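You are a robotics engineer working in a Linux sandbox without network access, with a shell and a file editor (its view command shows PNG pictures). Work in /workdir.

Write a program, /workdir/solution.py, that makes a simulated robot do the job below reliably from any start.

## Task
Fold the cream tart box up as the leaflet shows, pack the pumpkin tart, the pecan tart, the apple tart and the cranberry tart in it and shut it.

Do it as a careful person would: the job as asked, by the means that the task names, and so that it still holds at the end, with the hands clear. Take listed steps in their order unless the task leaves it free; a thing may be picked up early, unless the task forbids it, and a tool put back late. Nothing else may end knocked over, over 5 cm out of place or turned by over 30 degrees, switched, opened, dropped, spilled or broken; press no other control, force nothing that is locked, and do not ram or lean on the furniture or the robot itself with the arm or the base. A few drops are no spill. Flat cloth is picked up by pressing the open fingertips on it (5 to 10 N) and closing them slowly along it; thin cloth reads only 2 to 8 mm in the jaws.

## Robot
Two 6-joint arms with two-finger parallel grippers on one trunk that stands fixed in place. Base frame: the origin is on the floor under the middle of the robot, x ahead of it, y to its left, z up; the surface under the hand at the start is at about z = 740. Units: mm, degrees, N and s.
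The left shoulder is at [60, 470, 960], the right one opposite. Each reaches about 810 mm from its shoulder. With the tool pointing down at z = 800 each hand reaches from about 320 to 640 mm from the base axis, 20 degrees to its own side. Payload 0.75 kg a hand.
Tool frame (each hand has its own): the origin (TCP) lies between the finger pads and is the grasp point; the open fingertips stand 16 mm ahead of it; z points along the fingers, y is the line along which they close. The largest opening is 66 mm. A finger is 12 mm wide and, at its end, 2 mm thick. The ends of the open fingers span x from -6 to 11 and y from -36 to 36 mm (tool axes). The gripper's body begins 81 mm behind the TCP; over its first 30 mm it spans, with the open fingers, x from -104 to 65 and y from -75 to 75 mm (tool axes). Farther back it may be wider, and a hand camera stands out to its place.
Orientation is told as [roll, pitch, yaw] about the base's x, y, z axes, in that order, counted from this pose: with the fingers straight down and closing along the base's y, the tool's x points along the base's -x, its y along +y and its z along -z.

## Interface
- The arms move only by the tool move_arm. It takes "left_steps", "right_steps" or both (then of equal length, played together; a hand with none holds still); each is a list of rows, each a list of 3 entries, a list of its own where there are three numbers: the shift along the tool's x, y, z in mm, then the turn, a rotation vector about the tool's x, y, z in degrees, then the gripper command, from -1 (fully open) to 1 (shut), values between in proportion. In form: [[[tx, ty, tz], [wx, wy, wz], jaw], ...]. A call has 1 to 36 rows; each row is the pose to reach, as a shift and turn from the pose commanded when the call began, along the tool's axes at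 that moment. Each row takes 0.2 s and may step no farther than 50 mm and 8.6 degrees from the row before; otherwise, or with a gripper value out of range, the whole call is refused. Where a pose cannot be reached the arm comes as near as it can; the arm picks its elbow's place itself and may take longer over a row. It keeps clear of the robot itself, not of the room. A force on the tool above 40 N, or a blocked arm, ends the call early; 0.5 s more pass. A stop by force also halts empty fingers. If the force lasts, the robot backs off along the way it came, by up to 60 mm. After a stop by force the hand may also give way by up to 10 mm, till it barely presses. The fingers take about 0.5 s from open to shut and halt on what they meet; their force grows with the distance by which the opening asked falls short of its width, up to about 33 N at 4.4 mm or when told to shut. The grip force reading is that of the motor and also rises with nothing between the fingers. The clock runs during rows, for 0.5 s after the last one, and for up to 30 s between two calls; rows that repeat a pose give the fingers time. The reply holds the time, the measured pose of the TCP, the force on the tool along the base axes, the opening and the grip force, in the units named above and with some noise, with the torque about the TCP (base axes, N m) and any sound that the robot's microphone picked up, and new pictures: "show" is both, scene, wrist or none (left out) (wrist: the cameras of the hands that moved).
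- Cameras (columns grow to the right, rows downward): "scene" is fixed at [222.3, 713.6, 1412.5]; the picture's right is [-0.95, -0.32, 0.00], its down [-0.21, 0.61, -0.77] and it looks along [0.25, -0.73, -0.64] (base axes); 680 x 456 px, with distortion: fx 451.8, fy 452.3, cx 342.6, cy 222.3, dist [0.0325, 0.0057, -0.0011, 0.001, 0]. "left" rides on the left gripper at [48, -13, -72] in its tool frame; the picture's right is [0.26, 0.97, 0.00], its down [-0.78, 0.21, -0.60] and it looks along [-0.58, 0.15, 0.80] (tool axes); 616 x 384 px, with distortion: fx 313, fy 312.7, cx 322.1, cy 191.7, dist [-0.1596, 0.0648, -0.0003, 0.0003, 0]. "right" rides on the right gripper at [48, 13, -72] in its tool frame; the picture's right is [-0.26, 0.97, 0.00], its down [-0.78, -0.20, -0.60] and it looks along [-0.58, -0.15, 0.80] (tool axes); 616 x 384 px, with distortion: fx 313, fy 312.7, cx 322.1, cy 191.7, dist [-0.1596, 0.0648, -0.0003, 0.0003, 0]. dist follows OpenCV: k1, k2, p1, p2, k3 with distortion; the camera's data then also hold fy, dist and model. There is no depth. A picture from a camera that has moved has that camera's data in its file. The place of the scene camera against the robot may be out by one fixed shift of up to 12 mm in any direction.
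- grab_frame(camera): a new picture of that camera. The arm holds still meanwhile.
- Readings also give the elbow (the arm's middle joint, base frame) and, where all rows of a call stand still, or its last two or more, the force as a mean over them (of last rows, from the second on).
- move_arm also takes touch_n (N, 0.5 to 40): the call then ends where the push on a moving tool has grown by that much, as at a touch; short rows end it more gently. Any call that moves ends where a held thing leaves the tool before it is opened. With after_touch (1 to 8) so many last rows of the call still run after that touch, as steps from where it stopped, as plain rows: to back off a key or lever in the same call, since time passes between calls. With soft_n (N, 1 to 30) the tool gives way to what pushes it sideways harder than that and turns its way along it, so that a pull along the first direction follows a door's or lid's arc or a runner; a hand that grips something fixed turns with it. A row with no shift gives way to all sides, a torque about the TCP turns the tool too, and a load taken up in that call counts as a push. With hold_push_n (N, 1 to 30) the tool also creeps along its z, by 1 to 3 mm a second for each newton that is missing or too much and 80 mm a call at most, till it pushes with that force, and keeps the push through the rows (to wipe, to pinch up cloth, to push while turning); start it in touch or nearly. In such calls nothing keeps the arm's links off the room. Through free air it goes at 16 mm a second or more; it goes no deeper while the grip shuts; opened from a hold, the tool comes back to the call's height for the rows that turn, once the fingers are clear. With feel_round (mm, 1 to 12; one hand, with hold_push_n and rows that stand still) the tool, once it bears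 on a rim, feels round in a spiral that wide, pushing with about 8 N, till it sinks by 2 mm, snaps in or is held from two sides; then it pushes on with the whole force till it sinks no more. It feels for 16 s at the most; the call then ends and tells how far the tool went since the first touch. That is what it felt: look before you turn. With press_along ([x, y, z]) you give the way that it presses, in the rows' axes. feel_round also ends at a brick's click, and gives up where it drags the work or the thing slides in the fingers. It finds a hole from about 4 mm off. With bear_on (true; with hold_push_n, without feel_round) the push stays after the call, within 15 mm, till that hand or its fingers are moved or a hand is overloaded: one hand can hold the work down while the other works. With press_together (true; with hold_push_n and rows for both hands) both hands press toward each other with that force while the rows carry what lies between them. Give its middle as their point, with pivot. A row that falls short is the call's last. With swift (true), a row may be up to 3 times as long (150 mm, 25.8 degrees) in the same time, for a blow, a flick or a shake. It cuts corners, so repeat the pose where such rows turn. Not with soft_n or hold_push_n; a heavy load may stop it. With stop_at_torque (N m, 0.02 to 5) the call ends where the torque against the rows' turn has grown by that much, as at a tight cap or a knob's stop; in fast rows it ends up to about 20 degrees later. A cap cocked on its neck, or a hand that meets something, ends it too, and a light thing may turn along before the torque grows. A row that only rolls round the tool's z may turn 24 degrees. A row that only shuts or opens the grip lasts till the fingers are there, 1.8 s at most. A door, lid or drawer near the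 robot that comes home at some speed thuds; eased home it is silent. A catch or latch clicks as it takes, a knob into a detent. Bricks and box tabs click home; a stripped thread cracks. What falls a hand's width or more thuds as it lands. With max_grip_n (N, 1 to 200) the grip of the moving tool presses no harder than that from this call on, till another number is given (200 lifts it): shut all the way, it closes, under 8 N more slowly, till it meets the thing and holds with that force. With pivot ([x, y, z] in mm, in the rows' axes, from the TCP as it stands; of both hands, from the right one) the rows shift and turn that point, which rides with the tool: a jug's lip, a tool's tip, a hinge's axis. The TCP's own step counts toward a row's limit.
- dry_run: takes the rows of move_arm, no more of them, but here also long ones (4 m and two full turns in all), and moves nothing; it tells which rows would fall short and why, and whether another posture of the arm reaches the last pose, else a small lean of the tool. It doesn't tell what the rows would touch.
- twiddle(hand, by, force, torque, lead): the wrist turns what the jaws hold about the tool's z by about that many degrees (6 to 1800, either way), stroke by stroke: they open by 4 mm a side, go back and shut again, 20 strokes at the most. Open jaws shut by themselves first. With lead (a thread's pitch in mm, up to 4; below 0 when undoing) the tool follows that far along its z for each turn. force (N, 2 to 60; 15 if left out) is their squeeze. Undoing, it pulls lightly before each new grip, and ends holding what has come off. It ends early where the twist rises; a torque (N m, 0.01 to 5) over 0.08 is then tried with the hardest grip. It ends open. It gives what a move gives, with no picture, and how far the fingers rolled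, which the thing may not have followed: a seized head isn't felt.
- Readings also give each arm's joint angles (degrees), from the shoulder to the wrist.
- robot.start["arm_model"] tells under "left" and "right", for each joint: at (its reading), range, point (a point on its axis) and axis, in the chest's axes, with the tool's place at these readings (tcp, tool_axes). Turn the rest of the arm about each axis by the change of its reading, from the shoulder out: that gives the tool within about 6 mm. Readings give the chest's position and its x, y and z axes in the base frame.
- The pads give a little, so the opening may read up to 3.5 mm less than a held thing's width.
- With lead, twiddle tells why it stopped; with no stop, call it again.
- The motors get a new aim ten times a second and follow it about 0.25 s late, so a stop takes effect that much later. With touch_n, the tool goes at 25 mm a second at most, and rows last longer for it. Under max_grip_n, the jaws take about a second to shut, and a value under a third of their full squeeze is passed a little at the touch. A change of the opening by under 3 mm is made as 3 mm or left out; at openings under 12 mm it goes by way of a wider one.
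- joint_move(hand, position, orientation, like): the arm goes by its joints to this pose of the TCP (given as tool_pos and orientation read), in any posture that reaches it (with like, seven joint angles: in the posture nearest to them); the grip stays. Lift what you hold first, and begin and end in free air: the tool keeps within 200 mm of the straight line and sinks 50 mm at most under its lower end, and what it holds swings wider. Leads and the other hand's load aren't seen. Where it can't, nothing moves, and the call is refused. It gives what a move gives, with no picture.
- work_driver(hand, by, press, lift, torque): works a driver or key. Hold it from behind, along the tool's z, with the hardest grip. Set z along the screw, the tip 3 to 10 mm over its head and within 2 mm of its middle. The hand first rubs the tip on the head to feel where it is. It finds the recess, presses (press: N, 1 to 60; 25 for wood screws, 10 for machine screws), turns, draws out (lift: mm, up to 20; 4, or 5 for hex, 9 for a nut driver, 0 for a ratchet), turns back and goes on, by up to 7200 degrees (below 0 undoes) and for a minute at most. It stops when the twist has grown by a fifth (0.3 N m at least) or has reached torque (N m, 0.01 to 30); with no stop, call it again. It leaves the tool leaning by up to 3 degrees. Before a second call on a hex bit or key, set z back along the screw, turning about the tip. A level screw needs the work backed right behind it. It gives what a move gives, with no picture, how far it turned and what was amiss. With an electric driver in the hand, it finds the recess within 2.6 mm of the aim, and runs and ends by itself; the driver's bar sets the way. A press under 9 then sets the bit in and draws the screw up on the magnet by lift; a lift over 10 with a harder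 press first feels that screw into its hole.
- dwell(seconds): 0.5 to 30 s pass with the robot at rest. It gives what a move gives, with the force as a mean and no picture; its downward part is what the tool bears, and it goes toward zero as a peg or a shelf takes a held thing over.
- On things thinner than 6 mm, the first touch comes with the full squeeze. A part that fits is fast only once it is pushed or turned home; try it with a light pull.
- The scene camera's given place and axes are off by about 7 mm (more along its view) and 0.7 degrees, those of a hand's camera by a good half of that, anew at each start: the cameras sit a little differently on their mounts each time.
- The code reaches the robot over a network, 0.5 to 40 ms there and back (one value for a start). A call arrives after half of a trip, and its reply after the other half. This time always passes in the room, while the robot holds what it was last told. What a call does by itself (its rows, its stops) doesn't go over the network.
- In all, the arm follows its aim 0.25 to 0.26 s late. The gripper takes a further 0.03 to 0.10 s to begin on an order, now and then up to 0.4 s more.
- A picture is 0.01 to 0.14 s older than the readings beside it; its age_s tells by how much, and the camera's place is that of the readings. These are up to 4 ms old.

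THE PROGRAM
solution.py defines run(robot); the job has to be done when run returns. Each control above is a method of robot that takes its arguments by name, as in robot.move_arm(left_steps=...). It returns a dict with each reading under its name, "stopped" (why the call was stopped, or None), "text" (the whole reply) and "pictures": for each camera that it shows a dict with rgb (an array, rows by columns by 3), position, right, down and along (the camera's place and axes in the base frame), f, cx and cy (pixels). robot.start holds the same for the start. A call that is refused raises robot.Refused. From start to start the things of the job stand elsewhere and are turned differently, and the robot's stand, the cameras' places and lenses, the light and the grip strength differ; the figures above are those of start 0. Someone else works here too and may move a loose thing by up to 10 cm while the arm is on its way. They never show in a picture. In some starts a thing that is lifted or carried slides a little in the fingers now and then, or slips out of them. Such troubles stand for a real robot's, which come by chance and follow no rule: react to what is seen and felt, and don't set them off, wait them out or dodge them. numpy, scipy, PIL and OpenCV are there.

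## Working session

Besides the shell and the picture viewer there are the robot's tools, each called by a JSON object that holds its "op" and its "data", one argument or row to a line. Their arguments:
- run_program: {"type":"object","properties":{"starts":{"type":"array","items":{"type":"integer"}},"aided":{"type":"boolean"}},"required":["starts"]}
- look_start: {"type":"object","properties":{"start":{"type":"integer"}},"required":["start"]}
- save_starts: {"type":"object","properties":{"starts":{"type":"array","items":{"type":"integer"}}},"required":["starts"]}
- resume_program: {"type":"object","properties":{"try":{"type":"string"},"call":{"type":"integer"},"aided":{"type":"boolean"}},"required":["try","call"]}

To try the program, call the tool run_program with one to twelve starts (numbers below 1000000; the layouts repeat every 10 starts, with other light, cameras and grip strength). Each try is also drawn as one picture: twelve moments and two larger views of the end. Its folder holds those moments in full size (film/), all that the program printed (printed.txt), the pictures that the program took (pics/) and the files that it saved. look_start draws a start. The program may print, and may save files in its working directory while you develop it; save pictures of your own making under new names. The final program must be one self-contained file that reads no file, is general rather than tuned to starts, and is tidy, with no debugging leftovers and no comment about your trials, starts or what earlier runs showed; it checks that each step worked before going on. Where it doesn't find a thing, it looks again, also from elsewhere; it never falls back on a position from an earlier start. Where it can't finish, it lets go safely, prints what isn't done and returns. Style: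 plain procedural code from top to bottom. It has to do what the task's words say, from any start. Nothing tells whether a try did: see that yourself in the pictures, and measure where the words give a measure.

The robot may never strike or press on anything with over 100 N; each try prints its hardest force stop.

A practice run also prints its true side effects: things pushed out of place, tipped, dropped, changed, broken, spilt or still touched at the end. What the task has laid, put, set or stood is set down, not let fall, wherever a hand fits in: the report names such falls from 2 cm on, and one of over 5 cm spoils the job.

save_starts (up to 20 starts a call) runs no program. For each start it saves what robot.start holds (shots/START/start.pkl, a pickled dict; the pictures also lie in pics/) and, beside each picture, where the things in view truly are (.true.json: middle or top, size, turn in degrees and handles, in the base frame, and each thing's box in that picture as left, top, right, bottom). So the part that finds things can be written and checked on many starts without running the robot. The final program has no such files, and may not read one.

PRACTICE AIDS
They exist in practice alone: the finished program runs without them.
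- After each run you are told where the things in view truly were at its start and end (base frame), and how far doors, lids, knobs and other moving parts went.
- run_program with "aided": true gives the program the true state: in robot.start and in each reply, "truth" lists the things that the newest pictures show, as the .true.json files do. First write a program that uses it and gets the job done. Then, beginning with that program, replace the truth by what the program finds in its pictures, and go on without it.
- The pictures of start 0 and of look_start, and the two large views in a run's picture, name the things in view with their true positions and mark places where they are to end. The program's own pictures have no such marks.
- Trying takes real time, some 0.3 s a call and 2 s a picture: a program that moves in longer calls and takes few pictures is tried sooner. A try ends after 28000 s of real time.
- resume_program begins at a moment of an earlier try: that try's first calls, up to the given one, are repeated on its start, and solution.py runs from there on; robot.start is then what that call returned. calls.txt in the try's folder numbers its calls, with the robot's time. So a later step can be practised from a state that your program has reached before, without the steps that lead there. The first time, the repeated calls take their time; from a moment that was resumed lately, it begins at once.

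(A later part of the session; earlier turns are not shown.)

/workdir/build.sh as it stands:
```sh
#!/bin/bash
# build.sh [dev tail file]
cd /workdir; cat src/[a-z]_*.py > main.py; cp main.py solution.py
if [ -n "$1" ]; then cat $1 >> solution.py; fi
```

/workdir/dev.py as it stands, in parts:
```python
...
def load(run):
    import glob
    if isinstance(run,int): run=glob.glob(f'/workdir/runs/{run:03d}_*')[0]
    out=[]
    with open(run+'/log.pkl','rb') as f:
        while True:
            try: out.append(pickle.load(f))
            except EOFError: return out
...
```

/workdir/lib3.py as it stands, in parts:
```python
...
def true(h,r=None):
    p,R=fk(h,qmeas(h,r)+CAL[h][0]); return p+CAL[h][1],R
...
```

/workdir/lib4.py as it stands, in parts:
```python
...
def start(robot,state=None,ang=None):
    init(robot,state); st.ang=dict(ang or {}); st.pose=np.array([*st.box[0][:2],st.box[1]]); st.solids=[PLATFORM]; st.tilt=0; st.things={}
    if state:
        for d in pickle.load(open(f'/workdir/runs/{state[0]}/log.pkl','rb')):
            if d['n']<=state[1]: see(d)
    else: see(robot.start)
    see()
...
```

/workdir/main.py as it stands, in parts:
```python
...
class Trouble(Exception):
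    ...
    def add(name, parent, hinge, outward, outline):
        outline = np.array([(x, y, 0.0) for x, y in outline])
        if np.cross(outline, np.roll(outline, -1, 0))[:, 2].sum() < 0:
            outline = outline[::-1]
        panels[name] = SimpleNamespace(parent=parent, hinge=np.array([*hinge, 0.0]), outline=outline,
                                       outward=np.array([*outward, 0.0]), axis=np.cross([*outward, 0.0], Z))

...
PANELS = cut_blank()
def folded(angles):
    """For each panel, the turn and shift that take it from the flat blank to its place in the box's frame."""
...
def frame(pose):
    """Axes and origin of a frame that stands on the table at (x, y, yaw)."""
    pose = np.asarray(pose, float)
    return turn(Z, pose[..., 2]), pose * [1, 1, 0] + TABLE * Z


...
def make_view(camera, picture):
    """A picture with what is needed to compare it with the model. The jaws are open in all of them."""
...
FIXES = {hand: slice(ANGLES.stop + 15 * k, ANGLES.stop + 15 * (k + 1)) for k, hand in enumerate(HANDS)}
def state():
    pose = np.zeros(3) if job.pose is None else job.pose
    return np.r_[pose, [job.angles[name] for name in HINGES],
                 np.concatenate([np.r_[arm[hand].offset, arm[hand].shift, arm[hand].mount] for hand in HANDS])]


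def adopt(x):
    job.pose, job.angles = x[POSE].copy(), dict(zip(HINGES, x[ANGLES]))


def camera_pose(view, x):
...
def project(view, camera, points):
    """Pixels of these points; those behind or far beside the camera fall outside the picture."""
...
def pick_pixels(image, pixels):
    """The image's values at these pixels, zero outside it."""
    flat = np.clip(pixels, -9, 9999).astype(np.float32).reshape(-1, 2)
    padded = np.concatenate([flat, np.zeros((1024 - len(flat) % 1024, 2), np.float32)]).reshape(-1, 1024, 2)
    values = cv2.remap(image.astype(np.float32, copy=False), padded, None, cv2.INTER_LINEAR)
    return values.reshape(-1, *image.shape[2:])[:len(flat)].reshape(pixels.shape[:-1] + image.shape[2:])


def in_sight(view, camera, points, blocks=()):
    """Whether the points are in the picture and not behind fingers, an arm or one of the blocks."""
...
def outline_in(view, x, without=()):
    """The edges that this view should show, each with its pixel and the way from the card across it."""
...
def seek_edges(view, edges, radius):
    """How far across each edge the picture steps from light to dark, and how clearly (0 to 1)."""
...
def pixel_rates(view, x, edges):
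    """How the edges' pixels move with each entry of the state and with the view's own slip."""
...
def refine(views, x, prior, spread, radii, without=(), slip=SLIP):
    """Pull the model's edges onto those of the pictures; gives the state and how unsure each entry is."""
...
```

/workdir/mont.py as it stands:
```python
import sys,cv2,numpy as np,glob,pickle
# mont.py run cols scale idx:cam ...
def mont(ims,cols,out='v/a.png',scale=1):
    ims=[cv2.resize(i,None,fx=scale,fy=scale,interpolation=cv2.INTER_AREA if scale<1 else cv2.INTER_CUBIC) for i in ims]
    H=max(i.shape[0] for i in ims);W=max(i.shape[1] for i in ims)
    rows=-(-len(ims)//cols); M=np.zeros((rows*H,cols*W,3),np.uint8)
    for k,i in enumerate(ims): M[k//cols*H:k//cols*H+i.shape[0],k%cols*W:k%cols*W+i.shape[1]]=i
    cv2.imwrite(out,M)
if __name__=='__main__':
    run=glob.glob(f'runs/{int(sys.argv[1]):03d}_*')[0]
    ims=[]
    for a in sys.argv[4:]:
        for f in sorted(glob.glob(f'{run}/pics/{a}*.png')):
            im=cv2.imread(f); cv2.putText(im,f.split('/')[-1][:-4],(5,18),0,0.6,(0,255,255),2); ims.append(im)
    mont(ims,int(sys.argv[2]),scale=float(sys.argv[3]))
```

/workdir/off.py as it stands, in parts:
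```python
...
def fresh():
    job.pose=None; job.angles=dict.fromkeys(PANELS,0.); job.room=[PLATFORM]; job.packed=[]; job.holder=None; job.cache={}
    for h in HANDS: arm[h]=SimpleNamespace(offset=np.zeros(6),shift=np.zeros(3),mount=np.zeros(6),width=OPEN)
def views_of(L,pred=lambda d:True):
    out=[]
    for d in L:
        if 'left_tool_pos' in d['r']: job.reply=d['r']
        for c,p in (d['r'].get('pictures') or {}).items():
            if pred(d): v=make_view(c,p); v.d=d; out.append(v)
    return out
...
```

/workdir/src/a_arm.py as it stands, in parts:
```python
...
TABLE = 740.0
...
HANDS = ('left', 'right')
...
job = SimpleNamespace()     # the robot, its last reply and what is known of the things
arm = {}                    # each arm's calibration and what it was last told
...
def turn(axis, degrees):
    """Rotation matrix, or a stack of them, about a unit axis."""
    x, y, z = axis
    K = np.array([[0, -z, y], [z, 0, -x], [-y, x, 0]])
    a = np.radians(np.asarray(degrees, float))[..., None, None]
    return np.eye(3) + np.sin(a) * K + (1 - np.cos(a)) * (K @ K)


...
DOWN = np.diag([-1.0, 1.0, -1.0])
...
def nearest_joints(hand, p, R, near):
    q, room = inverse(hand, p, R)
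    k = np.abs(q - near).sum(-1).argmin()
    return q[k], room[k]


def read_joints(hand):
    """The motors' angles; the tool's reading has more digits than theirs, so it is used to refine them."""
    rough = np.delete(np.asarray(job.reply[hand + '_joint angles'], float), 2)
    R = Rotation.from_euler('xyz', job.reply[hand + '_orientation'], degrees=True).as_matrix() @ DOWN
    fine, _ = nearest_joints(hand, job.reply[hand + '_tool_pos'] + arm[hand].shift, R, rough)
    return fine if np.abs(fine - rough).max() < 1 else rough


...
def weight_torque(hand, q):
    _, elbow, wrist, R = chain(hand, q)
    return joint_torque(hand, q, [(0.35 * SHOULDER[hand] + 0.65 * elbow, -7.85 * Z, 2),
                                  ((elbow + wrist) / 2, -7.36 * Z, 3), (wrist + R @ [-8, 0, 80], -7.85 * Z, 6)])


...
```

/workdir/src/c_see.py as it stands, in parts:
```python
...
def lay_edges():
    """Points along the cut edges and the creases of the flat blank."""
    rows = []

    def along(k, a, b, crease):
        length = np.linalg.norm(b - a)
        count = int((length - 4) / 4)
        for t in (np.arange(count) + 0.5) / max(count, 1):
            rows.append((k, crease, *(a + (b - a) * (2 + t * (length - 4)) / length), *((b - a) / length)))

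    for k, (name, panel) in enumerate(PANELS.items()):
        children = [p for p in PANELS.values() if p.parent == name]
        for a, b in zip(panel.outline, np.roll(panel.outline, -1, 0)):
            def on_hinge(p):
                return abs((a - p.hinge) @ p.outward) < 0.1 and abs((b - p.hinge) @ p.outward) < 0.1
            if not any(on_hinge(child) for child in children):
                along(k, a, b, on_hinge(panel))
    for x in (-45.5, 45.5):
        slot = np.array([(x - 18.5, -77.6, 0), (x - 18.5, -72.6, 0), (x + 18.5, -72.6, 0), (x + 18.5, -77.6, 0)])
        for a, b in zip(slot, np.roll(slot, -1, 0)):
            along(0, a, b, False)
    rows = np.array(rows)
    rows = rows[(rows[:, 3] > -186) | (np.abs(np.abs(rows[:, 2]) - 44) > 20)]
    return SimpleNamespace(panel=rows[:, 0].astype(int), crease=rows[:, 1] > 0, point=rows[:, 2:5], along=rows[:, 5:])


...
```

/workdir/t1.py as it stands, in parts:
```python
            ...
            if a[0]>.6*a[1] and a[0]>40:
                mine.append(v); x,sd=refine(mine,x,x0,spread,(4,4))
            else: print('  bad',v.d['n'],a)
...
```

View /workdir/v/a.png

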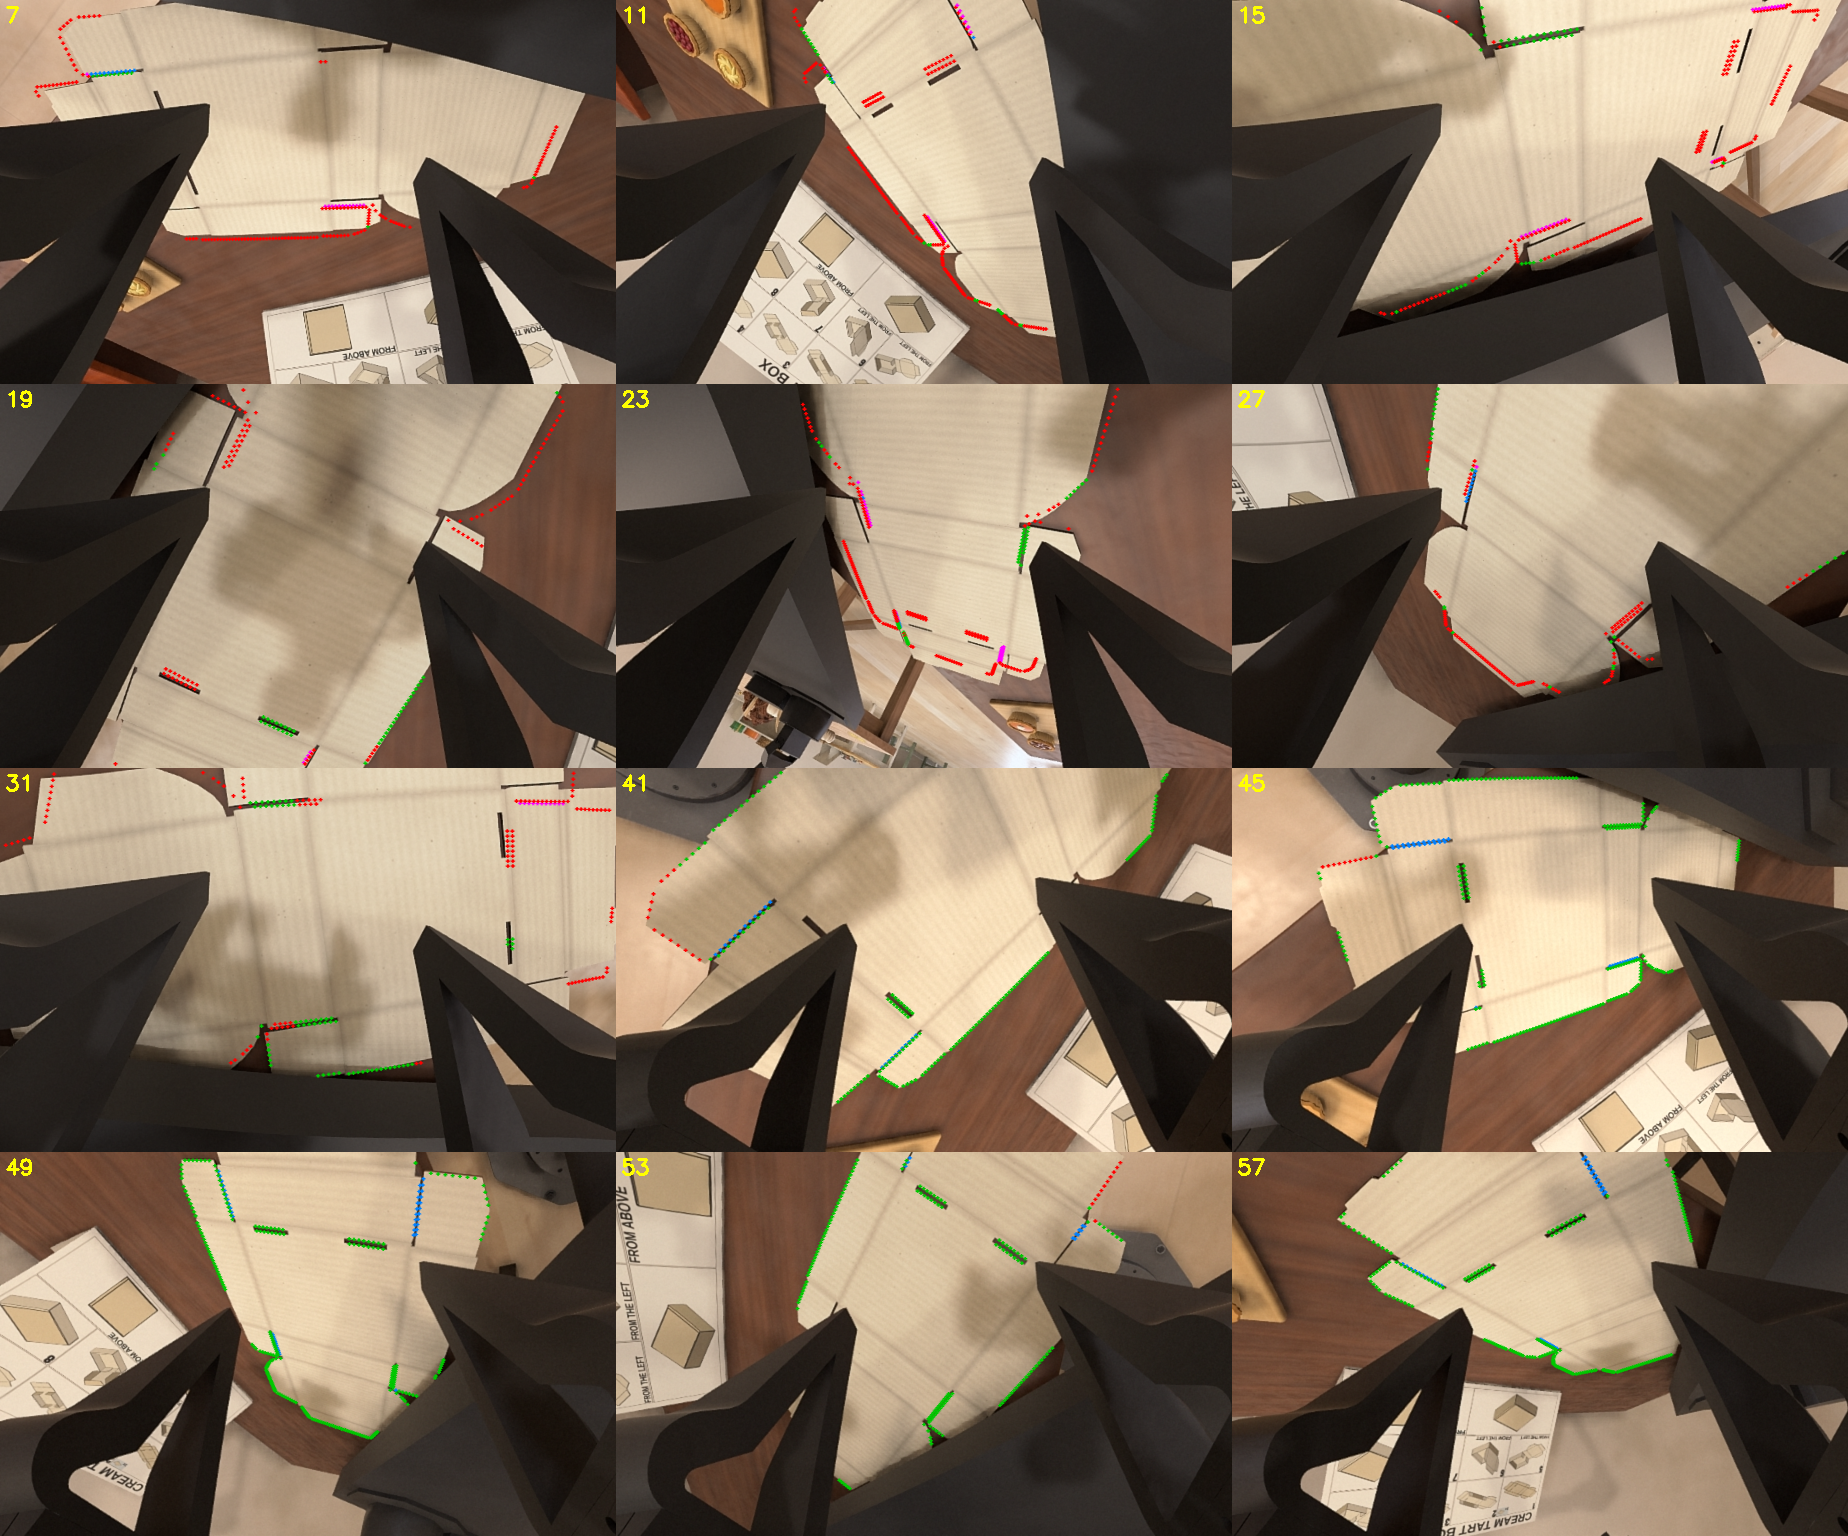

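```bash
cd /workdir; sed -i 's/-77.6, 0)/-76.3, 0)/g; s/-72.6, 0)/-71.9, 0)/g' src/c_see.py; sed -i 's/mine.append(v); x,sd=refine(mine,x,x0,spread,(4,4))/mine.append(v); x,sd=refine(used+mine,x,x0,spread,(4,4))/' t1.py; ./build.sh; python t1.py 5; cat > t2.py <<'E'
from off import *
np.set_printoptions(precision=2)
for run in sorted(glob.glob('runs/069*')):
    fresh(); L=dev.load(run)
    for h in HANDS:
        rows=[]; prev=None
        for d in L:
            if 'left_tool_pos' not in d['r']: continue
            job.reply=d['r']; q=read_joints(h)
            if d['call']=='joint_move' and d['kw']['hand']==h:
                R=Rotation.from_euler('xyz',d['kw']['orientation'],degrees=True).as_matrix()@DOWN
                qc=nearest_joints(h,np.array(d['kw']['position']),R,q)[0]; rows.append((q-qc,weight_torque(h,q),np.sign(qc-prev)*(np.abs(qc-prev)>2),q-np.delete(d['kw']['like'],2)))
            prev=q
        E,G,S,err=(np.array(a) for a in zip(*rows)); o=[]
        for j in range(6):
            A=np.c_[G[:,j],-S[:,j]] if j not in (0,5) else np.c_[0*G[:,j],-S[:,j]]
            c=np.linalg.lstsq(A,E[:,j],rcond=None)[0]; o.append('%.2f/%.2f(%.2f)'%(*c,(E[:,j]-A@c).std()))
        print(run[-7:],h[0],*o,'| err',np.sqrt((err**2).mean(0)),'G',np.abs(G).mean(0)[1:3])
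E
python t2.py
```

```text
runs/069_start1 5.2093470096588135 [472.   46.   -2.2]
left [-0.57, 0.36, -0.37, 1.18, -1.06, 1.09, -5.47, 1.11, 0.29, -0.44, 3.16, 1.86, -0.07, 0.01, 0.01]
   slip rms [0.12, 0.1, 0.2, 0.03, 0.03, 0.03] [100, 99, 97, 100, 100, 100, 100, 100, 99, 100, 100, 100, 100]
right [1.22, -0.08, 0.07, -2.68, 1.24, 3.12, 7.31, 2.33, -1.56, 5.38, 0.87, 1.79, -0.35, 0.0, -0.07]
   slip rms [0.18, 0.16, 0.28, 0.04, 0.04, 0.04] [98, 100, 98, 98, 98, 100, 100, 99, 100, 100, 100, 100, 99]
runs/069_start13 5.033638954162598 [424.  103.   24.3]
left [0.27, 0.16, 0.19, -0.64, 0.83, -0.89, 4.41, 0.4, 0.43, 2.14, -1.64, 0.59, 0.03, 0.31, 0.21]
   slip rms [0.11, 0.15, 0.22, 0.02, 0.03, 0.03] [99, 96, 98, 99, 84, 93, 98, 100, 95, 91, 100, 99, 100]
right [0.56, 0.12, 0.3, -1.95, -3.1, -3.09, -9.88, 2.74, 0.87, 0.44, 1.11, 0.7, 0.3, -0.22, -0.19]
   slip rms [0.14, 0.12, 0.18, 0.04, 0.05, 0.04] [92, 99, 98, 99, 97, 99, 99, 94, 88, 82, 86, 100, 99]
runs/069_start5 5.036717414855957 [314.  139.   15.2]
left [0.9, 0.16, 0.11, -2.38, -1.71, -2.19, -4.28, -0.13, -0.35, 2.22, -1.36, 6.28, -0.05, -0.01, -0.02]
   slip rms [0.12, 0.14, 0.17, 0.06, 0.05, 0.03] [93, 90, 88, 92, 95, 100, 100, 94, 92, 95, 97, 86, 97]
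right [-1.27, 0.06, -0.01, 3.69, -0.56, -1.45, -2.58, -0.52, 0.95, -0.8, -0.38, -7.03, -0.4, -0.13, -0.09]
   slip rms [0.08, 0.08, 0.15, 0.02, 0.03, 0.02] [96, 100, 99, 96, 98, 100, 99, 96, 91, 85, 94, 77, 98]
runs/069_start8 5.465135335922241 [424.  154.   67.2]
left [0.0, 0.08, 0.06, 0.22, 0.16, 0.49, 2.17, 1.45, -0.87, -2.13, -0.68, -0.04, -0.2, 0.01, 0.05]
   slip rms [0.38, 0.38, 0.28, 0.1, 0.11, 0.1] [98, 97, 98, 100, 95, 84, 100, 98, 95, 100, 80, 69, 100]
right [-0.05, 0.32, -0.39, -0.53, -1.21, 1.51, -7.9, 1.51, -0.22, 0.96, -0.31, -1.26, -0.23, 0.11, 0.09]
   slip rms [0.37, 0.32, 0.34, 0.12, 0.1, 0.13] [99, 98, 98, 99, 99, 96, 99, 99, 99, 97, 98, 100, 75]
_start1 l 0.00/0.06(0.08) 0.14/0.86(0.19) 0.14/0.55(0.23) 0.84/0.24(0.22) 0.52/0.25(0.23) 0.00/0.13(0.22) | err [0.11 0.16 0.27 0.23 0.23 0.24] G [6.37 3.35]
_start1 r 0.00/0.01(0.10) 0.14/0.82(0.30) 0.14/0.63(0.20) 0.84/0.14(0.20) 0.69/0.22(0.22) 0.00/0.19(0.29) | err [0.15 0.1  0.25 0.2  0.23 0.29] G [6.94 3.51]
start13 l 0.00/0.11(0.11) 0.14/0.77(0.16) 0.14/0.52(0.16) 1.15/0.23(0.23) 0.84/0.24(0.19) 0.00/0.33(0.27) | err [0.12 0.11 0.2  0.27 0.18 0.3 ] G [5.69 3.26]
start13 r 0.00/0.04(0.13) 0.15/0.87(0.20) 0.15/0.54(0.19) 0.10/0.33(0.19) 0.34/0.27(0.19) 0.00/0.27(0.21) | err [0.16 0.13 0.24 0.23 0.18 0.25] G [7.13 3.53]
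_start5 l 0.00/0.00(0.11) 0.13/0.66(0.21) 0.14/0.57(0.14) 0.84/0.13(0.14) 0.86/0.26(0.15) 0.00/0.14(0.22) | err [0.17 0.13 0.23 0.16 0.2  0.26] G [4.93 3.05]
_start5 r 0.00/0.04(0.15) 0.13/0.79(0.32) 0.12/0.50(0.19) 0.84/0.28(0.28) 0.49/0.20(0.21) 0.00/0.29(0.28) | err [0.17 0.11 0.2  0.31 0.21 0.29] G [7.13 3.53]
_start8 l 0.00/0.14(0.14) 0.14/0.73(0.16) 0.12/0.48(0.15) 1.09/0.21(0.22) 0.30/0.20(0.14) 0.00/0.08(0.25) | err [0.14 0.13 0.17 0.23 0.17 0.28] G [5.35 3.17]
_start8 r 0.00/-0.07(0.24) 0.13/0.78(0.30) 0.13/0.43(0.25) 0.86/0.17(0.21) 0.32/0.20(0.20) 0.00/0.25(0.29) | err [0.3  0.12 0.24 0.21 0.17 0.3 ] G [7.32 3.59]
```

```bash
cd /workdir; cat > t3.py <<'E'
from off import *
np.set_printoptions(precision=2)
C=pickle.load(open('cal.pkl','rb'))
for run in sorted(glob.glob('runs/069*')):
    fresh(); L=dev.load(run); x,sl=C[run]; V=[v for v in views_of(L,lambda d:d['tag']=='cal') if v.camera!='scene']
    for h in HANDS:
        D=[]
        for v in V:
            if v.camera!=h: continue
            v.slip=sl[v.d['n']]; refine([v],x,x,0*x,(3,3),slip=[9,9,9,3,3,3]); e=outline_in(v,x); o,c=seek_edges(v,e,2)
            J=np.einsum('ni,nij->nj',e.way,pixel_rates(v,x,e))*np.sqrt(c)[:,None]
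            d=[d for d in L if d['n']==v.d['n']-1][0]; R=Rotation.from_euler('xyz',d['kw']['orientation'],degrees=True).as_matrix()@DOWN
            qc=nearest_joints(h,np.array(d['kw']['position']),R,v.read)[0]
            D.append((J[:,-6:]@v.slip,J[:,FIXES[h]],weight_torque(h,v.read),qc-v.read,np.sqrt((c*o*o).sum()/c.sum())))
        out=[]
        for mode in range(4):
            f=[lambda G,s:0*G,lambda G,s:G,lambda G,s:np.tanh(G/.03),lambda G,s:s][mode]
            A=np.vstack([np.c_[J,J[:,:6]*f(G,s)] for _,J,G,s,_ in D]); b=np.concatenate([d[0] for d in D])
            c=np.linalg.solve(A.T@A+np.eye(21)*.3,A.T@b); out.append('%.2f'%(b-A@c).std()+(str(c[15:]) if mode else ''))
        print(run[-7:],h[0],'edge %.2f'%np.mean([d[4] for d in D]),*out)
E
python t3.py
```

```text
_start1 l edge 0.26 0.24 0.23[ 0.    0.01 -0.07  0.01 -0.14  0.32] 0.23[ 0.    0.02 -0.03 -0.02 -0.01  0.02] 0.22[-0.05 -0.   -0.04 -0.05 -0.02 -0.11]
_start1 r edge 0.28 0.36 0.31[ 0.   -0.03  0.21  0.54  0.17  0.29] 0.29[ 0.   -0.03  0.04  0.11  0.83  0.03] 0.35[-0.02 -0.02 -0.03 -0.02 -0.07 -0.03]
start13 l edge 0.23 0.24 0.22[0.   0.   0.12 0.19 0.14 0.97] 0.24[ 0.   -0.02  0.04 -0.01  0.01  0.05] 0.22[-0.1  -0.03 -0.02 -0.05  0.02 -0.1 ]
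start13 r edge 0.30 0.32 0.29[ 0.   -0.02 -0.07  0.34  0.34  0.19] 0.29[ 0.   -0.02  0.02  0.03 -0.34  0.03] 0.24[ 0.03  0.03  0.02 -0.11  0.13 -0.08]
_start5 l edge 0.27 0.39 0.30[ 0.    0.03 -0.02  0.45 -0.03 -0.36] 0.33[ 0.    0.02 -0.04  0.02 -0.07  0.03] 0.29[-0.14 -0.01 -0.09 -0.21 -0.02 -0.28]
_start5 r edge 0.23 0.18 0.17[ 0.   -0.01  0.1   0.02 -0.13  1.62] 0.17[ 0.    0.   -0.02  0.02  0.01  0.08] 0.16[ 0.04 -0.02 -0.01  0.02  0.03 -0.14]
_start8 l edge 0.28 0.75 0.72[ 0.    0.04 -0.14 -0.01  0.06  0.58] 0.70[0.   0.05 0.06 0.16 0.08 0.04] 0.60[-0.58  0.09 -0.08 -0.43 -0.2  -0.52]
_start8 r edge 0.28 0.84 0.82[ 0.   -0.02 -0.2   0.45  0.58  1.67] 0.77[ 0.    0.04 -0.    0.15  9.08  0.11] 0.64[-0.27 -0.08 -0.25 -0.38 -0.19 -0.37]
```

```bash
cd /workdir; cat > t4.py <<'E'
from off import *
import json
np.set_printoptions(precision=2)
def truth(s):
    L={}
    for c in ('scene','left','right'):
        for x in json.load(open(f'shots/{s}/pics/000_{c}.true.json'))['things']: L[x['name']]=x
    return L
rows=[]
for s in range(30):
    fresh(); d=pickle.load(open(f'shots/{s}/start.pkl','rb')); job.reply=d; T=truth(s); x=state()
    for c,p in d['pictures'].items():
        v=make_view(c,p); cam=camera_pose(v,x)
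        P=np.stack(np.meshgrid(np.arange(280,760,8.),np.arange(-450,500,8.),[740.]),-1).reshape(-1,3)
        ok=in_sight(v,cam,P); C=pick_pixels(v.rgb,project(v,cam,P))[ok]
        red=(C[:,1]<.8*C[:,0])&(C[:,0]>25); tab=np.median(C[red],0)
        b=T['cream tart box']; Q,t=frame([*b['centre'][:2],b['yaw']]); P=t+np.stack(np.meshgrid(np.arange(-70,70,8.),np.arange(-70,200,8.),[3.]),-1).reshape(-1,3)@Q.T
        ok=in_sight(v,cam,P); K=pick_pixels(v.rgb,project(v,cam,P))[ok]
        rows.append((s,c,tab,red.mean(),np.log((np.median(K,0)+5)/(tab+5)) if ok.sum()>100 else np.full(3,np.nan)))
A=np.array([np.r_[r[2],r[2][1]/r[2][0],r[2][2]/r[2][0],r[3],r[4]] for r in rows])
print(np.nanpercentile(A,[0,5,50,95,100],axis=0))
ims=[]
for s,l in ((1,(716,89,-91)),(13,(727,171,-76)),(5,(606,402,-57)),(8,(626,359,-55))):
    d=pickle.load(open(f'shots/{s}/start.pkl','rb')); job.reply=d; v=make_view('scene',d['pictures']['scene']); im=np.ascontiguousarray(v.rgb[...,::-1]).astype(np.uint8)
    Q,t=frame(l); P=t+np.array([(-210,-96,0),(210,-96,0),(210,38,265),(-210,38,265)])@Q.T; cv2.polylines(im,[project(v,camera_pose(v,x),P).astype(int)],True,(0,255,0))
    P=t+np.array([(-210,-96,0),(210,-96,0),(210,96,0),(-210,96,0)])@Q.T; cv2.polylines(im,[project(v,camera_pose(v,x),P).astype(int)],True,(255,0,0)); ims.append(im)
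mont(ims,2)
E
python t4.py
```

```text
[[ 62.24  41.62  29.45   0.63   0.43   0.25   0.44   0.69   0.76]
 [ 80.53  56.66  39.99   0.64   0.45   0.33   0.54   0.77   0.86]
 [101.51  68.84  50.45   0.68   0.5    0.56   0.74   1.     1.08]
 [125.46  85.08  63.54   0.71   0.55   0.94   0.83   1.08   1.17]
 [132.18  90.38  71.     0.78   0.62   0.99   0.84   1.09   1.2 ]]
```

View /workdir/v/a.png

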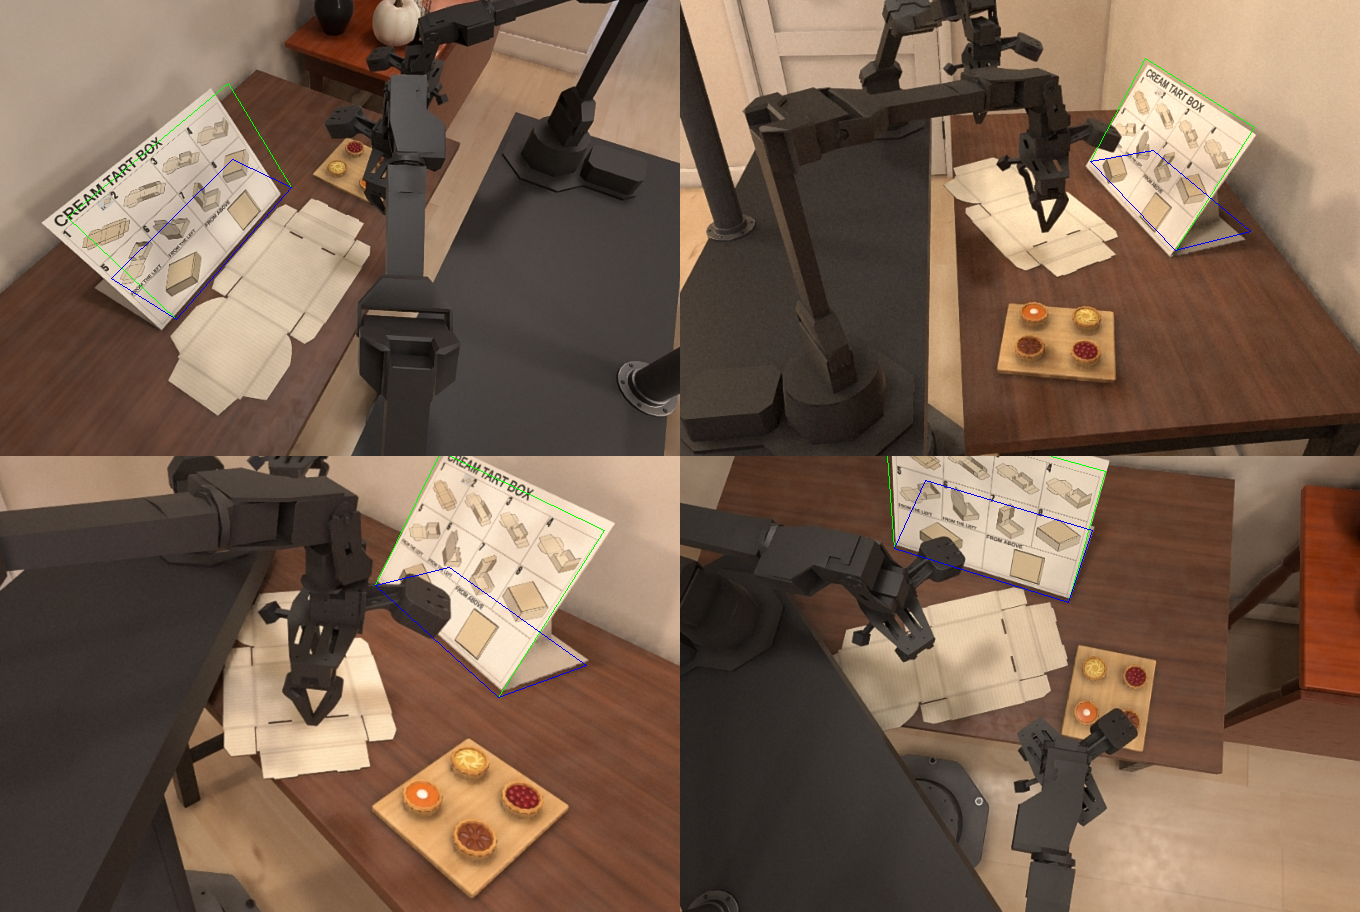

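```bash
cd /workdir; cat > src/d_find.py <<'E'


# ---------------------------------------------------------------- finding things on the table

CELL = 6.0
GRID = np.stack(np.meshgrid(np.arange(0, 1000, CELL), np.arange(-700, 800, CELL), indexing='ij'), -1)
BOARD_TOP = 12.0


def at_height(points, height):
    return np.concatenate([points, np.full(points.shape[:-1] + (1,), TABLE + height)], -1)


def colours(view):
    """The picture's colours as logarithms over the colour that the table has in it."""
    if not hasattr(view, 'colours'):
        camera, points = camera_pose(view, state()), at_height(GRID[45:125:2, 40:200:2].reshape(-1, 2), 0)
        logs = np.log(cv2.GaussianBlur(view.rgb, (0, 0), 0.8) + 5)
        seen = pick_pixels(logs, project(view, camera, points))[in_sight(view, camera, points)]
        table = np.log([105, 73, 55])
        for reach in (0.5, 0.35, 0.25, 0.25):
            away = seen - table
            near = (np.abs(away[:, 1]) < reach) & (np.ptp(away, axis=1) < reach / 2)
            table = np.median(seen[near], 0) if near.sum() > 20 else table
        view.colours = (logs - table).astype(np.float32)
    return view.colours


def not_robot(c):
    return (c[..., 0] > -0.3) | (c[..., 2] - c[..., 0] < 0.3)


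def like_card(c):
    return np.clip((c[..., 2] - 0.55) / 0.2, -1, 1) * not_robot(c)


def like_board(c):
    return np.clip(np.minimum(c[..., 1] - 0.3, c[..., 1] - c[..., 2] - 0.18) / 0.1, -1, 1) * not_robot(c)


def like_table(c):
    wood = (np.abs(c[..., 1] + 0.1) < 0.5) & (np.abs(c[..., 0] - c[..., 1]) < 0.09) & (np.abs(c[..., 2] - c[..., 1]) < 0.12)
    return np.where(wood, 1.0, -1.0) * not_robot(c)


def plan_view(views, likeness, height):
    """What the views show at this height above the table: for each cell, from -1 (unlike) to 1 (like)."""
    points, total, count = at_height(GRID, height), 0, 0
    for view in views:
        camera = camera_pose(view, state())
        value = pick_pixels(likeness(colours(view)), project(view, camera, points)) * in_sight(view, camera, points)
        total, count = total + value, count + np.abs(value)
    return (total / (count + 0.5)).astype(np.float32)


def search(views, likeness, points, weights, yaws, near=None):
    """Places (x, y, yaw) where weighted points of a thing suit the views best, with their scores."""
    level = np.round(points[:, 2] / 20).astype(int)
    layers = {k: plan_view(views, likeness, points[level == k, 2].mean()) for k in set(level)}
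    scores = np.zeros((len(yaws),) + GRID.shape[:2], np.float32)
    for score, yaw in zip(scores, yaws):
        cells = np.round((points @ turn(Z, yaw).T)[:, :2] / CELL).astype(int)
        for k, layer in layers.items():
            corner = np.minimum(cells[level == k].min(0), 0)
            kernel = np.zeros(np.maximum(cells[level == k].max(0), 0) - corner + 1, np.float32)
            np.add.at(kernel, tuple((cells[level == k] - corner).T), weights[level == k] / np.abs(weights).sum())
            score += cv2.filter2D(layer, -1, kernel, anchor=(int(-corner[1]), int(-corner[0])), borderType=cv2.BORDER_CONSTANT)
    if near is not None:
        scores[:, np.linalg.norm(GRID - near[:2], axis=-1) > 180] = -1
    found = []
    for _ in range(3):
        k, i, j = np.unravel_index(scores.argmax(), scores.shape)
        found.append((np.r_[GRID[i, j], yaws[k]], scores[k, i, j]))
        scores[max(k - 3, 0):k + 4, max(i - 4, 0):i + 5, max(j - 4, 0):j + 5] = -1
    return found


def lattice(xs, ys, zs=(0,)):
    return np.stack(np.meshgrid(xs, ys, zs), -1).reshape(-1, 3).astype(float)


def card_points(angles, spacing):
    """Points all over the card, in the box's frame."""
    flat, points = lattice(np.arange(-126, 127, spacing), np.arange(-183, 328, spacing)), []
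    for (R, t), panel in zip(folded(angles).values(), PANELS.values()):
        inward = np.cross(Z, np.roll(panel.outline, -1, 0) - panel.outline)
        points.append(t + flat[(flat @ inward.T >= (panel.outline * inward).sum(1)).all(1)] @ R.T)
    return np.vstack(points)


def search_box(views, yaws, near=None):
    card, ground = card_points(job.angles, 9), lattice(np.arange(-210, 211, 6), np.arange(-260, 400, 6))
    away = (np.linalg.norm(ground[:, None, :2] - card[:, :2], axis=-1) - 0.4 * card[:, 2]).min(1)
    ring = ground[(away > 10) & (away < 28)]
    weights = np.r_[np.full(len(card), 1 / len(card)), np.full(len(ring), -1 / len(ring))]
    return search(views, like_card, np.vstack([card, ring]), weights, yaws, near)


def search_leaflet(views):
    """The leaflet is a sheet that leans back from the middle of its lower edge."""
    def sheet(xs, ups):
        return lattice(xs, ups) @ turn(X, 63).T

    paper = sheet(np.arange(-200, 201, 10), (8, 45, 90, 135, 180, 225))
    around = np.vstack([lattice(np.arange(-230, 231, 10), (-10, -18)), sheet((-245, -235, -225, 225, 235, 245), np.arange(0, 140, 15))])
    weights = np.r_[np.full(len(paper), 1 / len(paper)), np.full(len(around), -1 / len(around))]
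    return search(views, like_card, np.vstack([paper, around]), weights, np.arange(-150, 1, 5))[0]


def search_board(views, near=None):
    points = lattice(np.arange(-105, 106, 5), np.arange(-120, 121, 5), (BOARD_TOP,))
    outside = (np.abs(points[:, :2]) - [85, 100]).max(1)
    weights = 1.0 * ((outside < -2) & (outside > -18)) - 0.8 * (outside > 4)
    return search(views, like_board, points, weights, np.arange(-90, 90, 3), near)[0]


def table_depth(views):
    """For each cell, how far it lies inside the table's edge."""
    wood = cv2.morphologyEx((plan_view(views, like_table, 0) > 0.3).astype(np.uint8), cv2.MORPH_OPEN, np.ones((5, 5)))
    _, labels, stats, _ = cv2.connectedComponentsWithStats(wood)
    large = 1 + np.flatnonzero(stats[1:, cv2.CC_STAT_AREA] > 0.2 * stats[1:, cv2.CC_STAT_AREA].max())
    top = np.zeros_like(wood)
    cv2.fillConvexPoly(top, cv2.convexHull(cv2.findNonZero(np.isin(labels, large).astype(np.uint8))), 1)
    return CELL * (cv2.distanceTransform(top, cv2.DIST_L2, 5) - cv2.distanceTransform(1 - top, cv2.DIST_L2, 5))
E
./build.sh; cat > t5.py <<'E'
from off import *
import json
np.set_printoptions(precision=2)
def truth(s):
    L={}
    for c in ('scene','left','right'):
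        for x in json.load(open(f'shots/{s}/pics/000_{c}.true.json'))['things']: L[x['name']]=x
    return L
ims=[]
for s in range(30):
    fresh(); d=pickle.load(open(f'shots/{s}/start.pkl','rb')); job.reply=d; T=truth(s); t=time.time()
    V=[make_view(c,p) for c,p in d['pictures'].items()]
    b=T['cream tart box']; B=search_box(V,np.arange(-180,180,4)); l=search_leaflet(V); o=search_board(V); tb=T.get('serving board')
    print(s,B[0][0]-[*b['centre'][:2],b['yaw']],'%.2f %.2f'%(B[0][1],B[1][1]),'leaf',l[0],'%.2f'%l[1],'board',o[0]-[*tb['centre'][:2],tb['yaw']] if tb else '','%.2f'%o[1],'%.1fs'%(time.time()-t))
    if s<20:
        D=table_depth(V); im=np.dstack([(plan_view(V,f,0)+1)*127 for f in (like_card,like_board,like_table)]).astype(np.uint8); im[(D>0)&(D<7)]=255; ims.append(im)
mont(ims,5,scale=1.5)
E
python t5.py
```

```text
0 [  7. -17.  -1.] 0.53 0.47 leaf [714. 122. -85.] 0.64 board [-32. -12. 161.] 0.23 2.2s
1 [ 2. 28. -2.] 0.63 0.58 leaf [636. 110. -90.] 0.64 board [ 8. 28. 91.] 0.25 2.0s
2 [  4. -11.   2.] 0.56 0.50 leaf [666. -94. -85.] 0.60 board [ 178. -264.  -13.] 0.21 1.9s
3 [ 8. -5.  0.] 0.59 0.53 leaf [624. 152. -75.] 0.62 board [ -3. -27. 180.] 0.22 1.9s
4 [  9. -19.   0.] 0.61 0.55 leaf [ 690.  158. -105.] 0.65 board [ 18. -23.  92.] 0.21 1.9s
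5 [ 10. -17.   1.] 0.45 0.43 leaf [504. 350. -55.] 0.50 board [20.  9. 88.] 0.30 1.9s
6 [ 13. -10.  -2.] 0.59 0.56 leaf [546. 368. -50.] 0.63 board  0.22 2.0s
7 [-7.  2. -2.] 0.51 0.48 leaf [684. 116. -80.] 0.55 board  0.26 2.1s
8 [ 8. -2.  1.] 0.54 0.47 leaf [558. 302. -55.] 0.61 board [-7.  1.  4.] 0.27 2.2s
9 [  2. -17.  -3.] 0.53 0.52 leaf [666.  56. -80.] 0.61 board [  0. -12. 105.] 0.23 2.1s
10 [  1. -11.  -1.] 0.64 0.57 leaf [708. 116. -85.] 0.69 board [  4. -18.  77.] 0.21 2.2s
11 [ 2. -2.  2.] 0.62 0.57 leaf [354. 146. -95.] 0.56 board [ 8.  4. 94.] 0.25 2.2s
12 [ 4. -5. -2.] 0.52 0.46 leaf [666. -82. -85.] 0.55 board [130.  60. -10.] 0.23 2.3s
13 [-10. -17.   0.] 0.55 0.48 leaf [618. 122. -75.] 0.59 board [-21. -27.  87.] 0.25 2.3s
14 [-3. 11.  0.] 0.66 0.60 leaf [ 690.  176. -105.] 0.64 board [-36.   7.  62.] 0.24 2.2s
15 [10.  7.  1.] 0.51 0.50 leaf [504. 356. -55.] 0.60 board  0.30 2.3s
16 [ 19. -22.  -2.] 0.58 0.53 leaf [546. 368. -50.] 0.66 board  0.27 2.3s
17 [  5. -16.  -2.] 0.62 0.57 leaf [660. 116. -80.] 0.59 board [  3. -30.  90.] 0.25 2.3s
18 [ 20. -27.  -4.] 0.43 0.41 leaf [564. 272. -55.] 0.64 board  0.22 2.3s
19 [-4.  0.  1.] 0.61 0.53 leaf [660.  80. -80.] 0.68 board [102. 114.  27.] 0.23 2.2s
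20 [-11. -11.  -1.] 0.51 0.45 leaf [690. 116. -85.] 0.61 board [106.  72.  -1.] 0.21 2.2s
21 [-10.   4.  -2.] 0.53 0.49 leaf [336.  38. -85.] 0.55 board [152.  52.  25.] 0.23 2.2s
22 [ 4. -5. -2.] 0.43 0.42 leaf [660. -88. -85.] 0.48 board [118.  66. -10.] 0.22 2.2s
23 [2. 7. 0.] 0.56 0.49 leaf [642. 152. -75.] 0.61 board [237. 129.  84.] 0.22 2.2s
24 [  9. -13.   0.] 0.60 0.56 leaf [ 684.  170. -105.] 0.61 board [102.  85.  86.] 0.21 2.2s
25 [-8.  1.  1.] 0.52 0.45 leaf [498. 344. -55.] 0.60 board  0.29 2.2s
26 [  7. -16.  -2.] 0.51 0.47 leaf [546. 362. -50.] 0.68 board  0.26 2.2s
27 [11.  8.  2.] 0.51 0.50 leaf [648.  92. -75.] 0.61 board [ 27. 114.  87.] 0.28 2.2s
28 [2. 4. 1.] 0.57 0.51 leaf [552. 308. -55.] 0.67 board  0.28 2.1s
29 [ 2. -6.  1.] 0.65 0.57 leaf [648.  86. -80.] 0.65 board [18. 18. 87.] 0.22 2.2s
```

View /workdir/v/a.png

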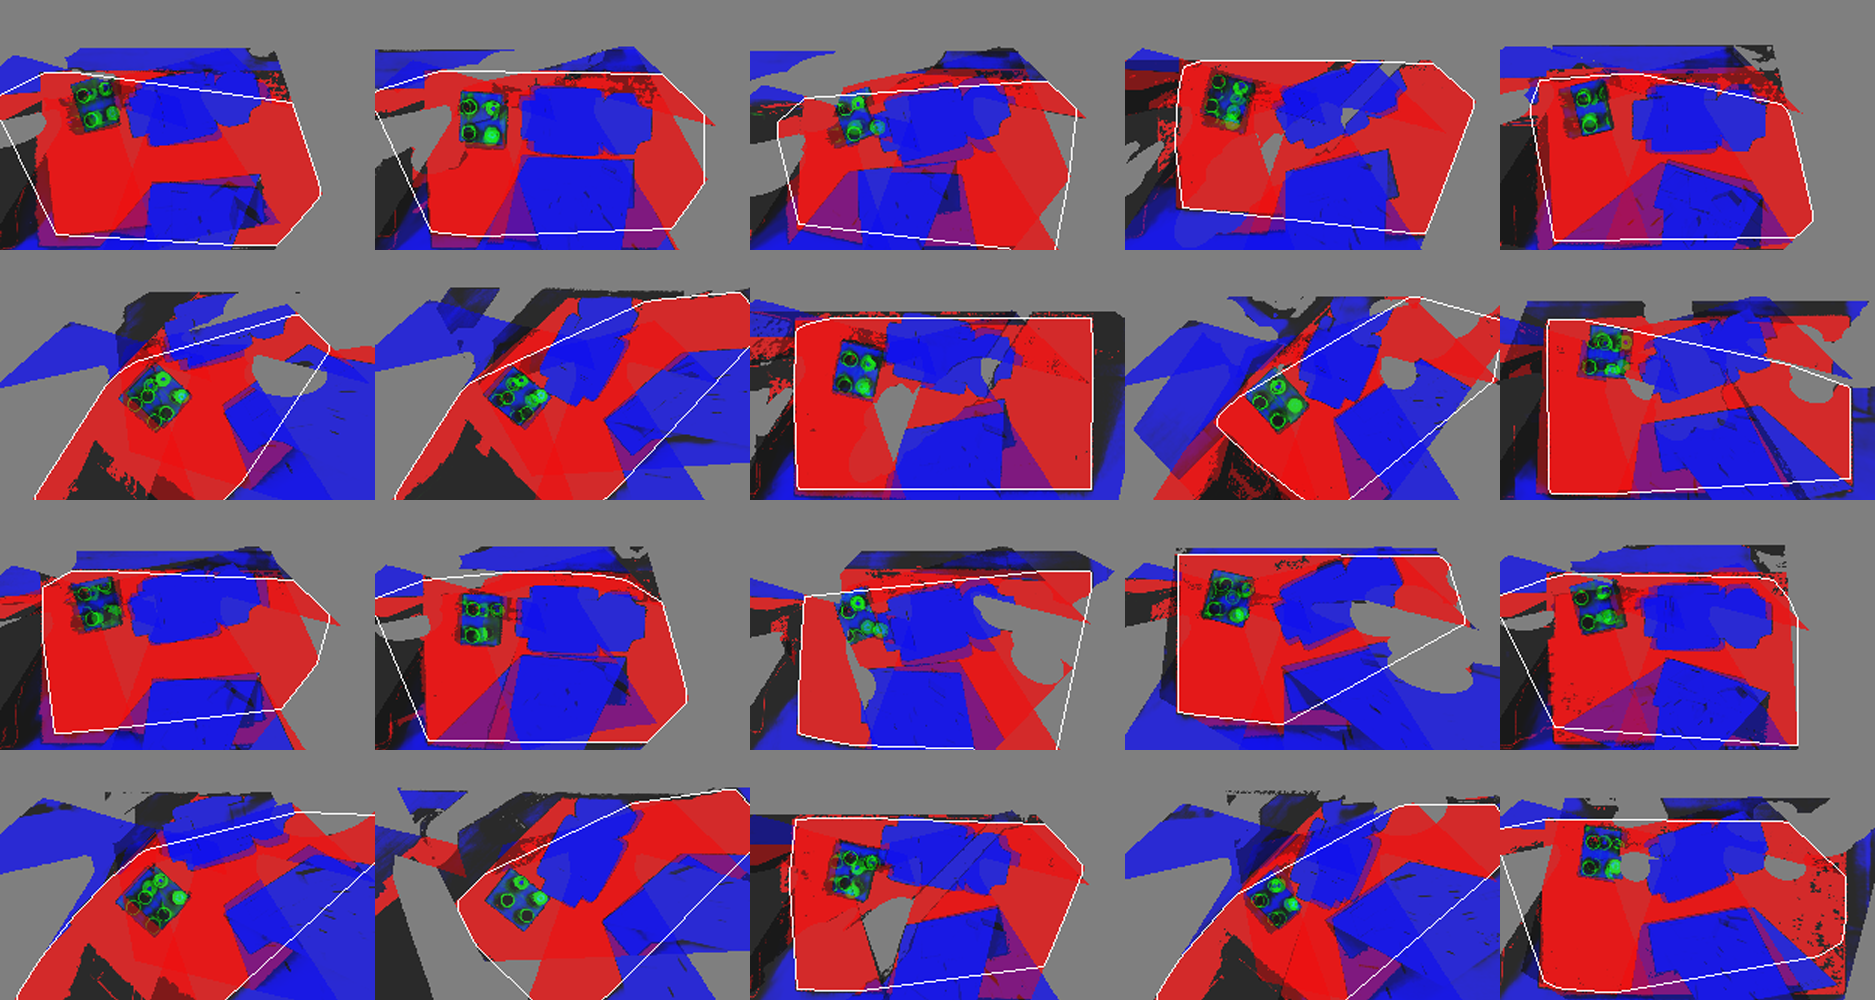

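```bash
cd /workdir; cat > t6.py <<'E'
from off import *
np.set_printoptions(precision=2)
C=pickle.load(open('cal.pkl','rb')); ims=[]
for run in sorted(glob.glob('runs/069*')):
    fresh(); L=dev.load(run); x,sl=C[run]; adopt(x)
    for h in HANDS: arm[h].offset,arm[h].shift,arm[h].mount=np.split(x[FIXES[h]],[6,9])
    V=[v for v in views_of(L) if v.camera!='scene']; T={}
    for d in L:
        for t in d['r'].get('truth') or []: T[t['name']]=t
    b=T['serving board']; Q,t=frame([*b['centre'][:2],b['yaw']]); n=0; acc={}
    for v in V:
        cam=camera_pose(v,x)
        for name in ('pumpkin','pecan','apple','cranberry','board'):
            if name=='board': P=t+np.array([(0,0,12),(0,85,12),(0,-85,12),(72,0,12),(-72,0,12.)])@Q.T
            else:
                P=lattice(np.arange(-14,15,2),np.arange(-14,15,2),(8,)); r=np.hypot(*P[:,:2].T); P=P[(r<15)&(r>7)]+T[name+' tart']['centre']
            if in_sight(v,cam,P).all(): acc.setdefault(name,[]).append(np.median(pick_pixels(colours(v),project(v,cam,P)),0))
        P=t+np.stack(np.meshgrid(np.arange(-110,110,.6),np.arange(-110,110,.6),[29.]),-1)[:,:,0]@Q.T
        if in_sight(v,cam,P[::20,::20]).mean()>.7 and n<3 and v.d['tag']!='cal':
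            n+=1; im=np.ascontiguousarray(pick_pixels(v.rgb,project(v,cam,P))[...,::-1]).astype(np.uint8)
            for name in ('pumpkin','pecan','apple','cranberry'):
                c=((np.array(T[name+' tart']['centre'])-t)@Q)[:2]; cv2.circle(im,tuple(((c+110)/.6).astype(int)),int(26/.6),(0,255,0))
            ims.append(im)
    for k,a in acc.items(): a=np.array(a); a=np.c_[a[:,1],a[:,0]-a[:,1],a[:,1]-a[:,2]]; print(run[-7:],k,len(a),np.median(a,0),a.std(0))
mont(ims,4)
E
python t6.py
```

```text
_start1 pumpkin 5 [0.39 0.2  0.35] [0.06 0.07 0.16]
_start1 pecan 4 [-0.1   0.19  0.14] [0.1  0.06 0.04]
_start1 apple 9 [ 0.9  -0.18  0.32] [0.07 0.02 0.04]
_start1 cranberry 7 [-0.1   0.33 -0.17] [0.24 0.2  0.09]
_start1 board 2 [ 0.73 -0.1   0.12] [0.04 0.02 0.02]
start13 apple 5 [ 0.79 -0.18  0.27] [0.09 0.03 0.04]
start13 cranberry 4 [-0.28  0.41 -0.12] [0.3  0.25 0.13]
start13 pumpkin 5 [0.43 0.26 0.38] [0.13 0.11 0.21]
start13 pecan 3 [0.08 0.04 0.09] [0.1  0.08 0.02]
start13 board 2 [ 0.65 -0.11  0.1 ] [0.02 0.01 0.02]
_start5 pumpkin 5 [0.4  0.21 0.37] [0.09 0.11 0.26]
_start5 pecan 5 [-0.1   0.18  0.08] [0.12 0.1  0.07]
_start5 cranberry 9 [-0.44  0.52 -0.17] [0.22 0.2  0.07]
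_start5 apple 8 [ 0.83 -0.2   0.3 ] [0.05 0.01 0.05]
_start5 board 2 [ 0.72 -0.13  0.11] [0.   0.01 0.05]
_start8 pecan 4 [-0.1   0.19  0.16] [0.03 0.03 0.06]
_start8 cranberry 5 [-0.46  0.57 -0.16] [0.17 0.14 0.02]
_start8 pumpkin 2 [0.33 0.29 0.52] [0.06 0.   0.11]
_start8 apple 3 [ 0.8  -0.15  0.39] [0.04 0.01 0.08]
_start8 board 1 [ 0.76 -0.11  0.17] [0. 0. 0.]
```

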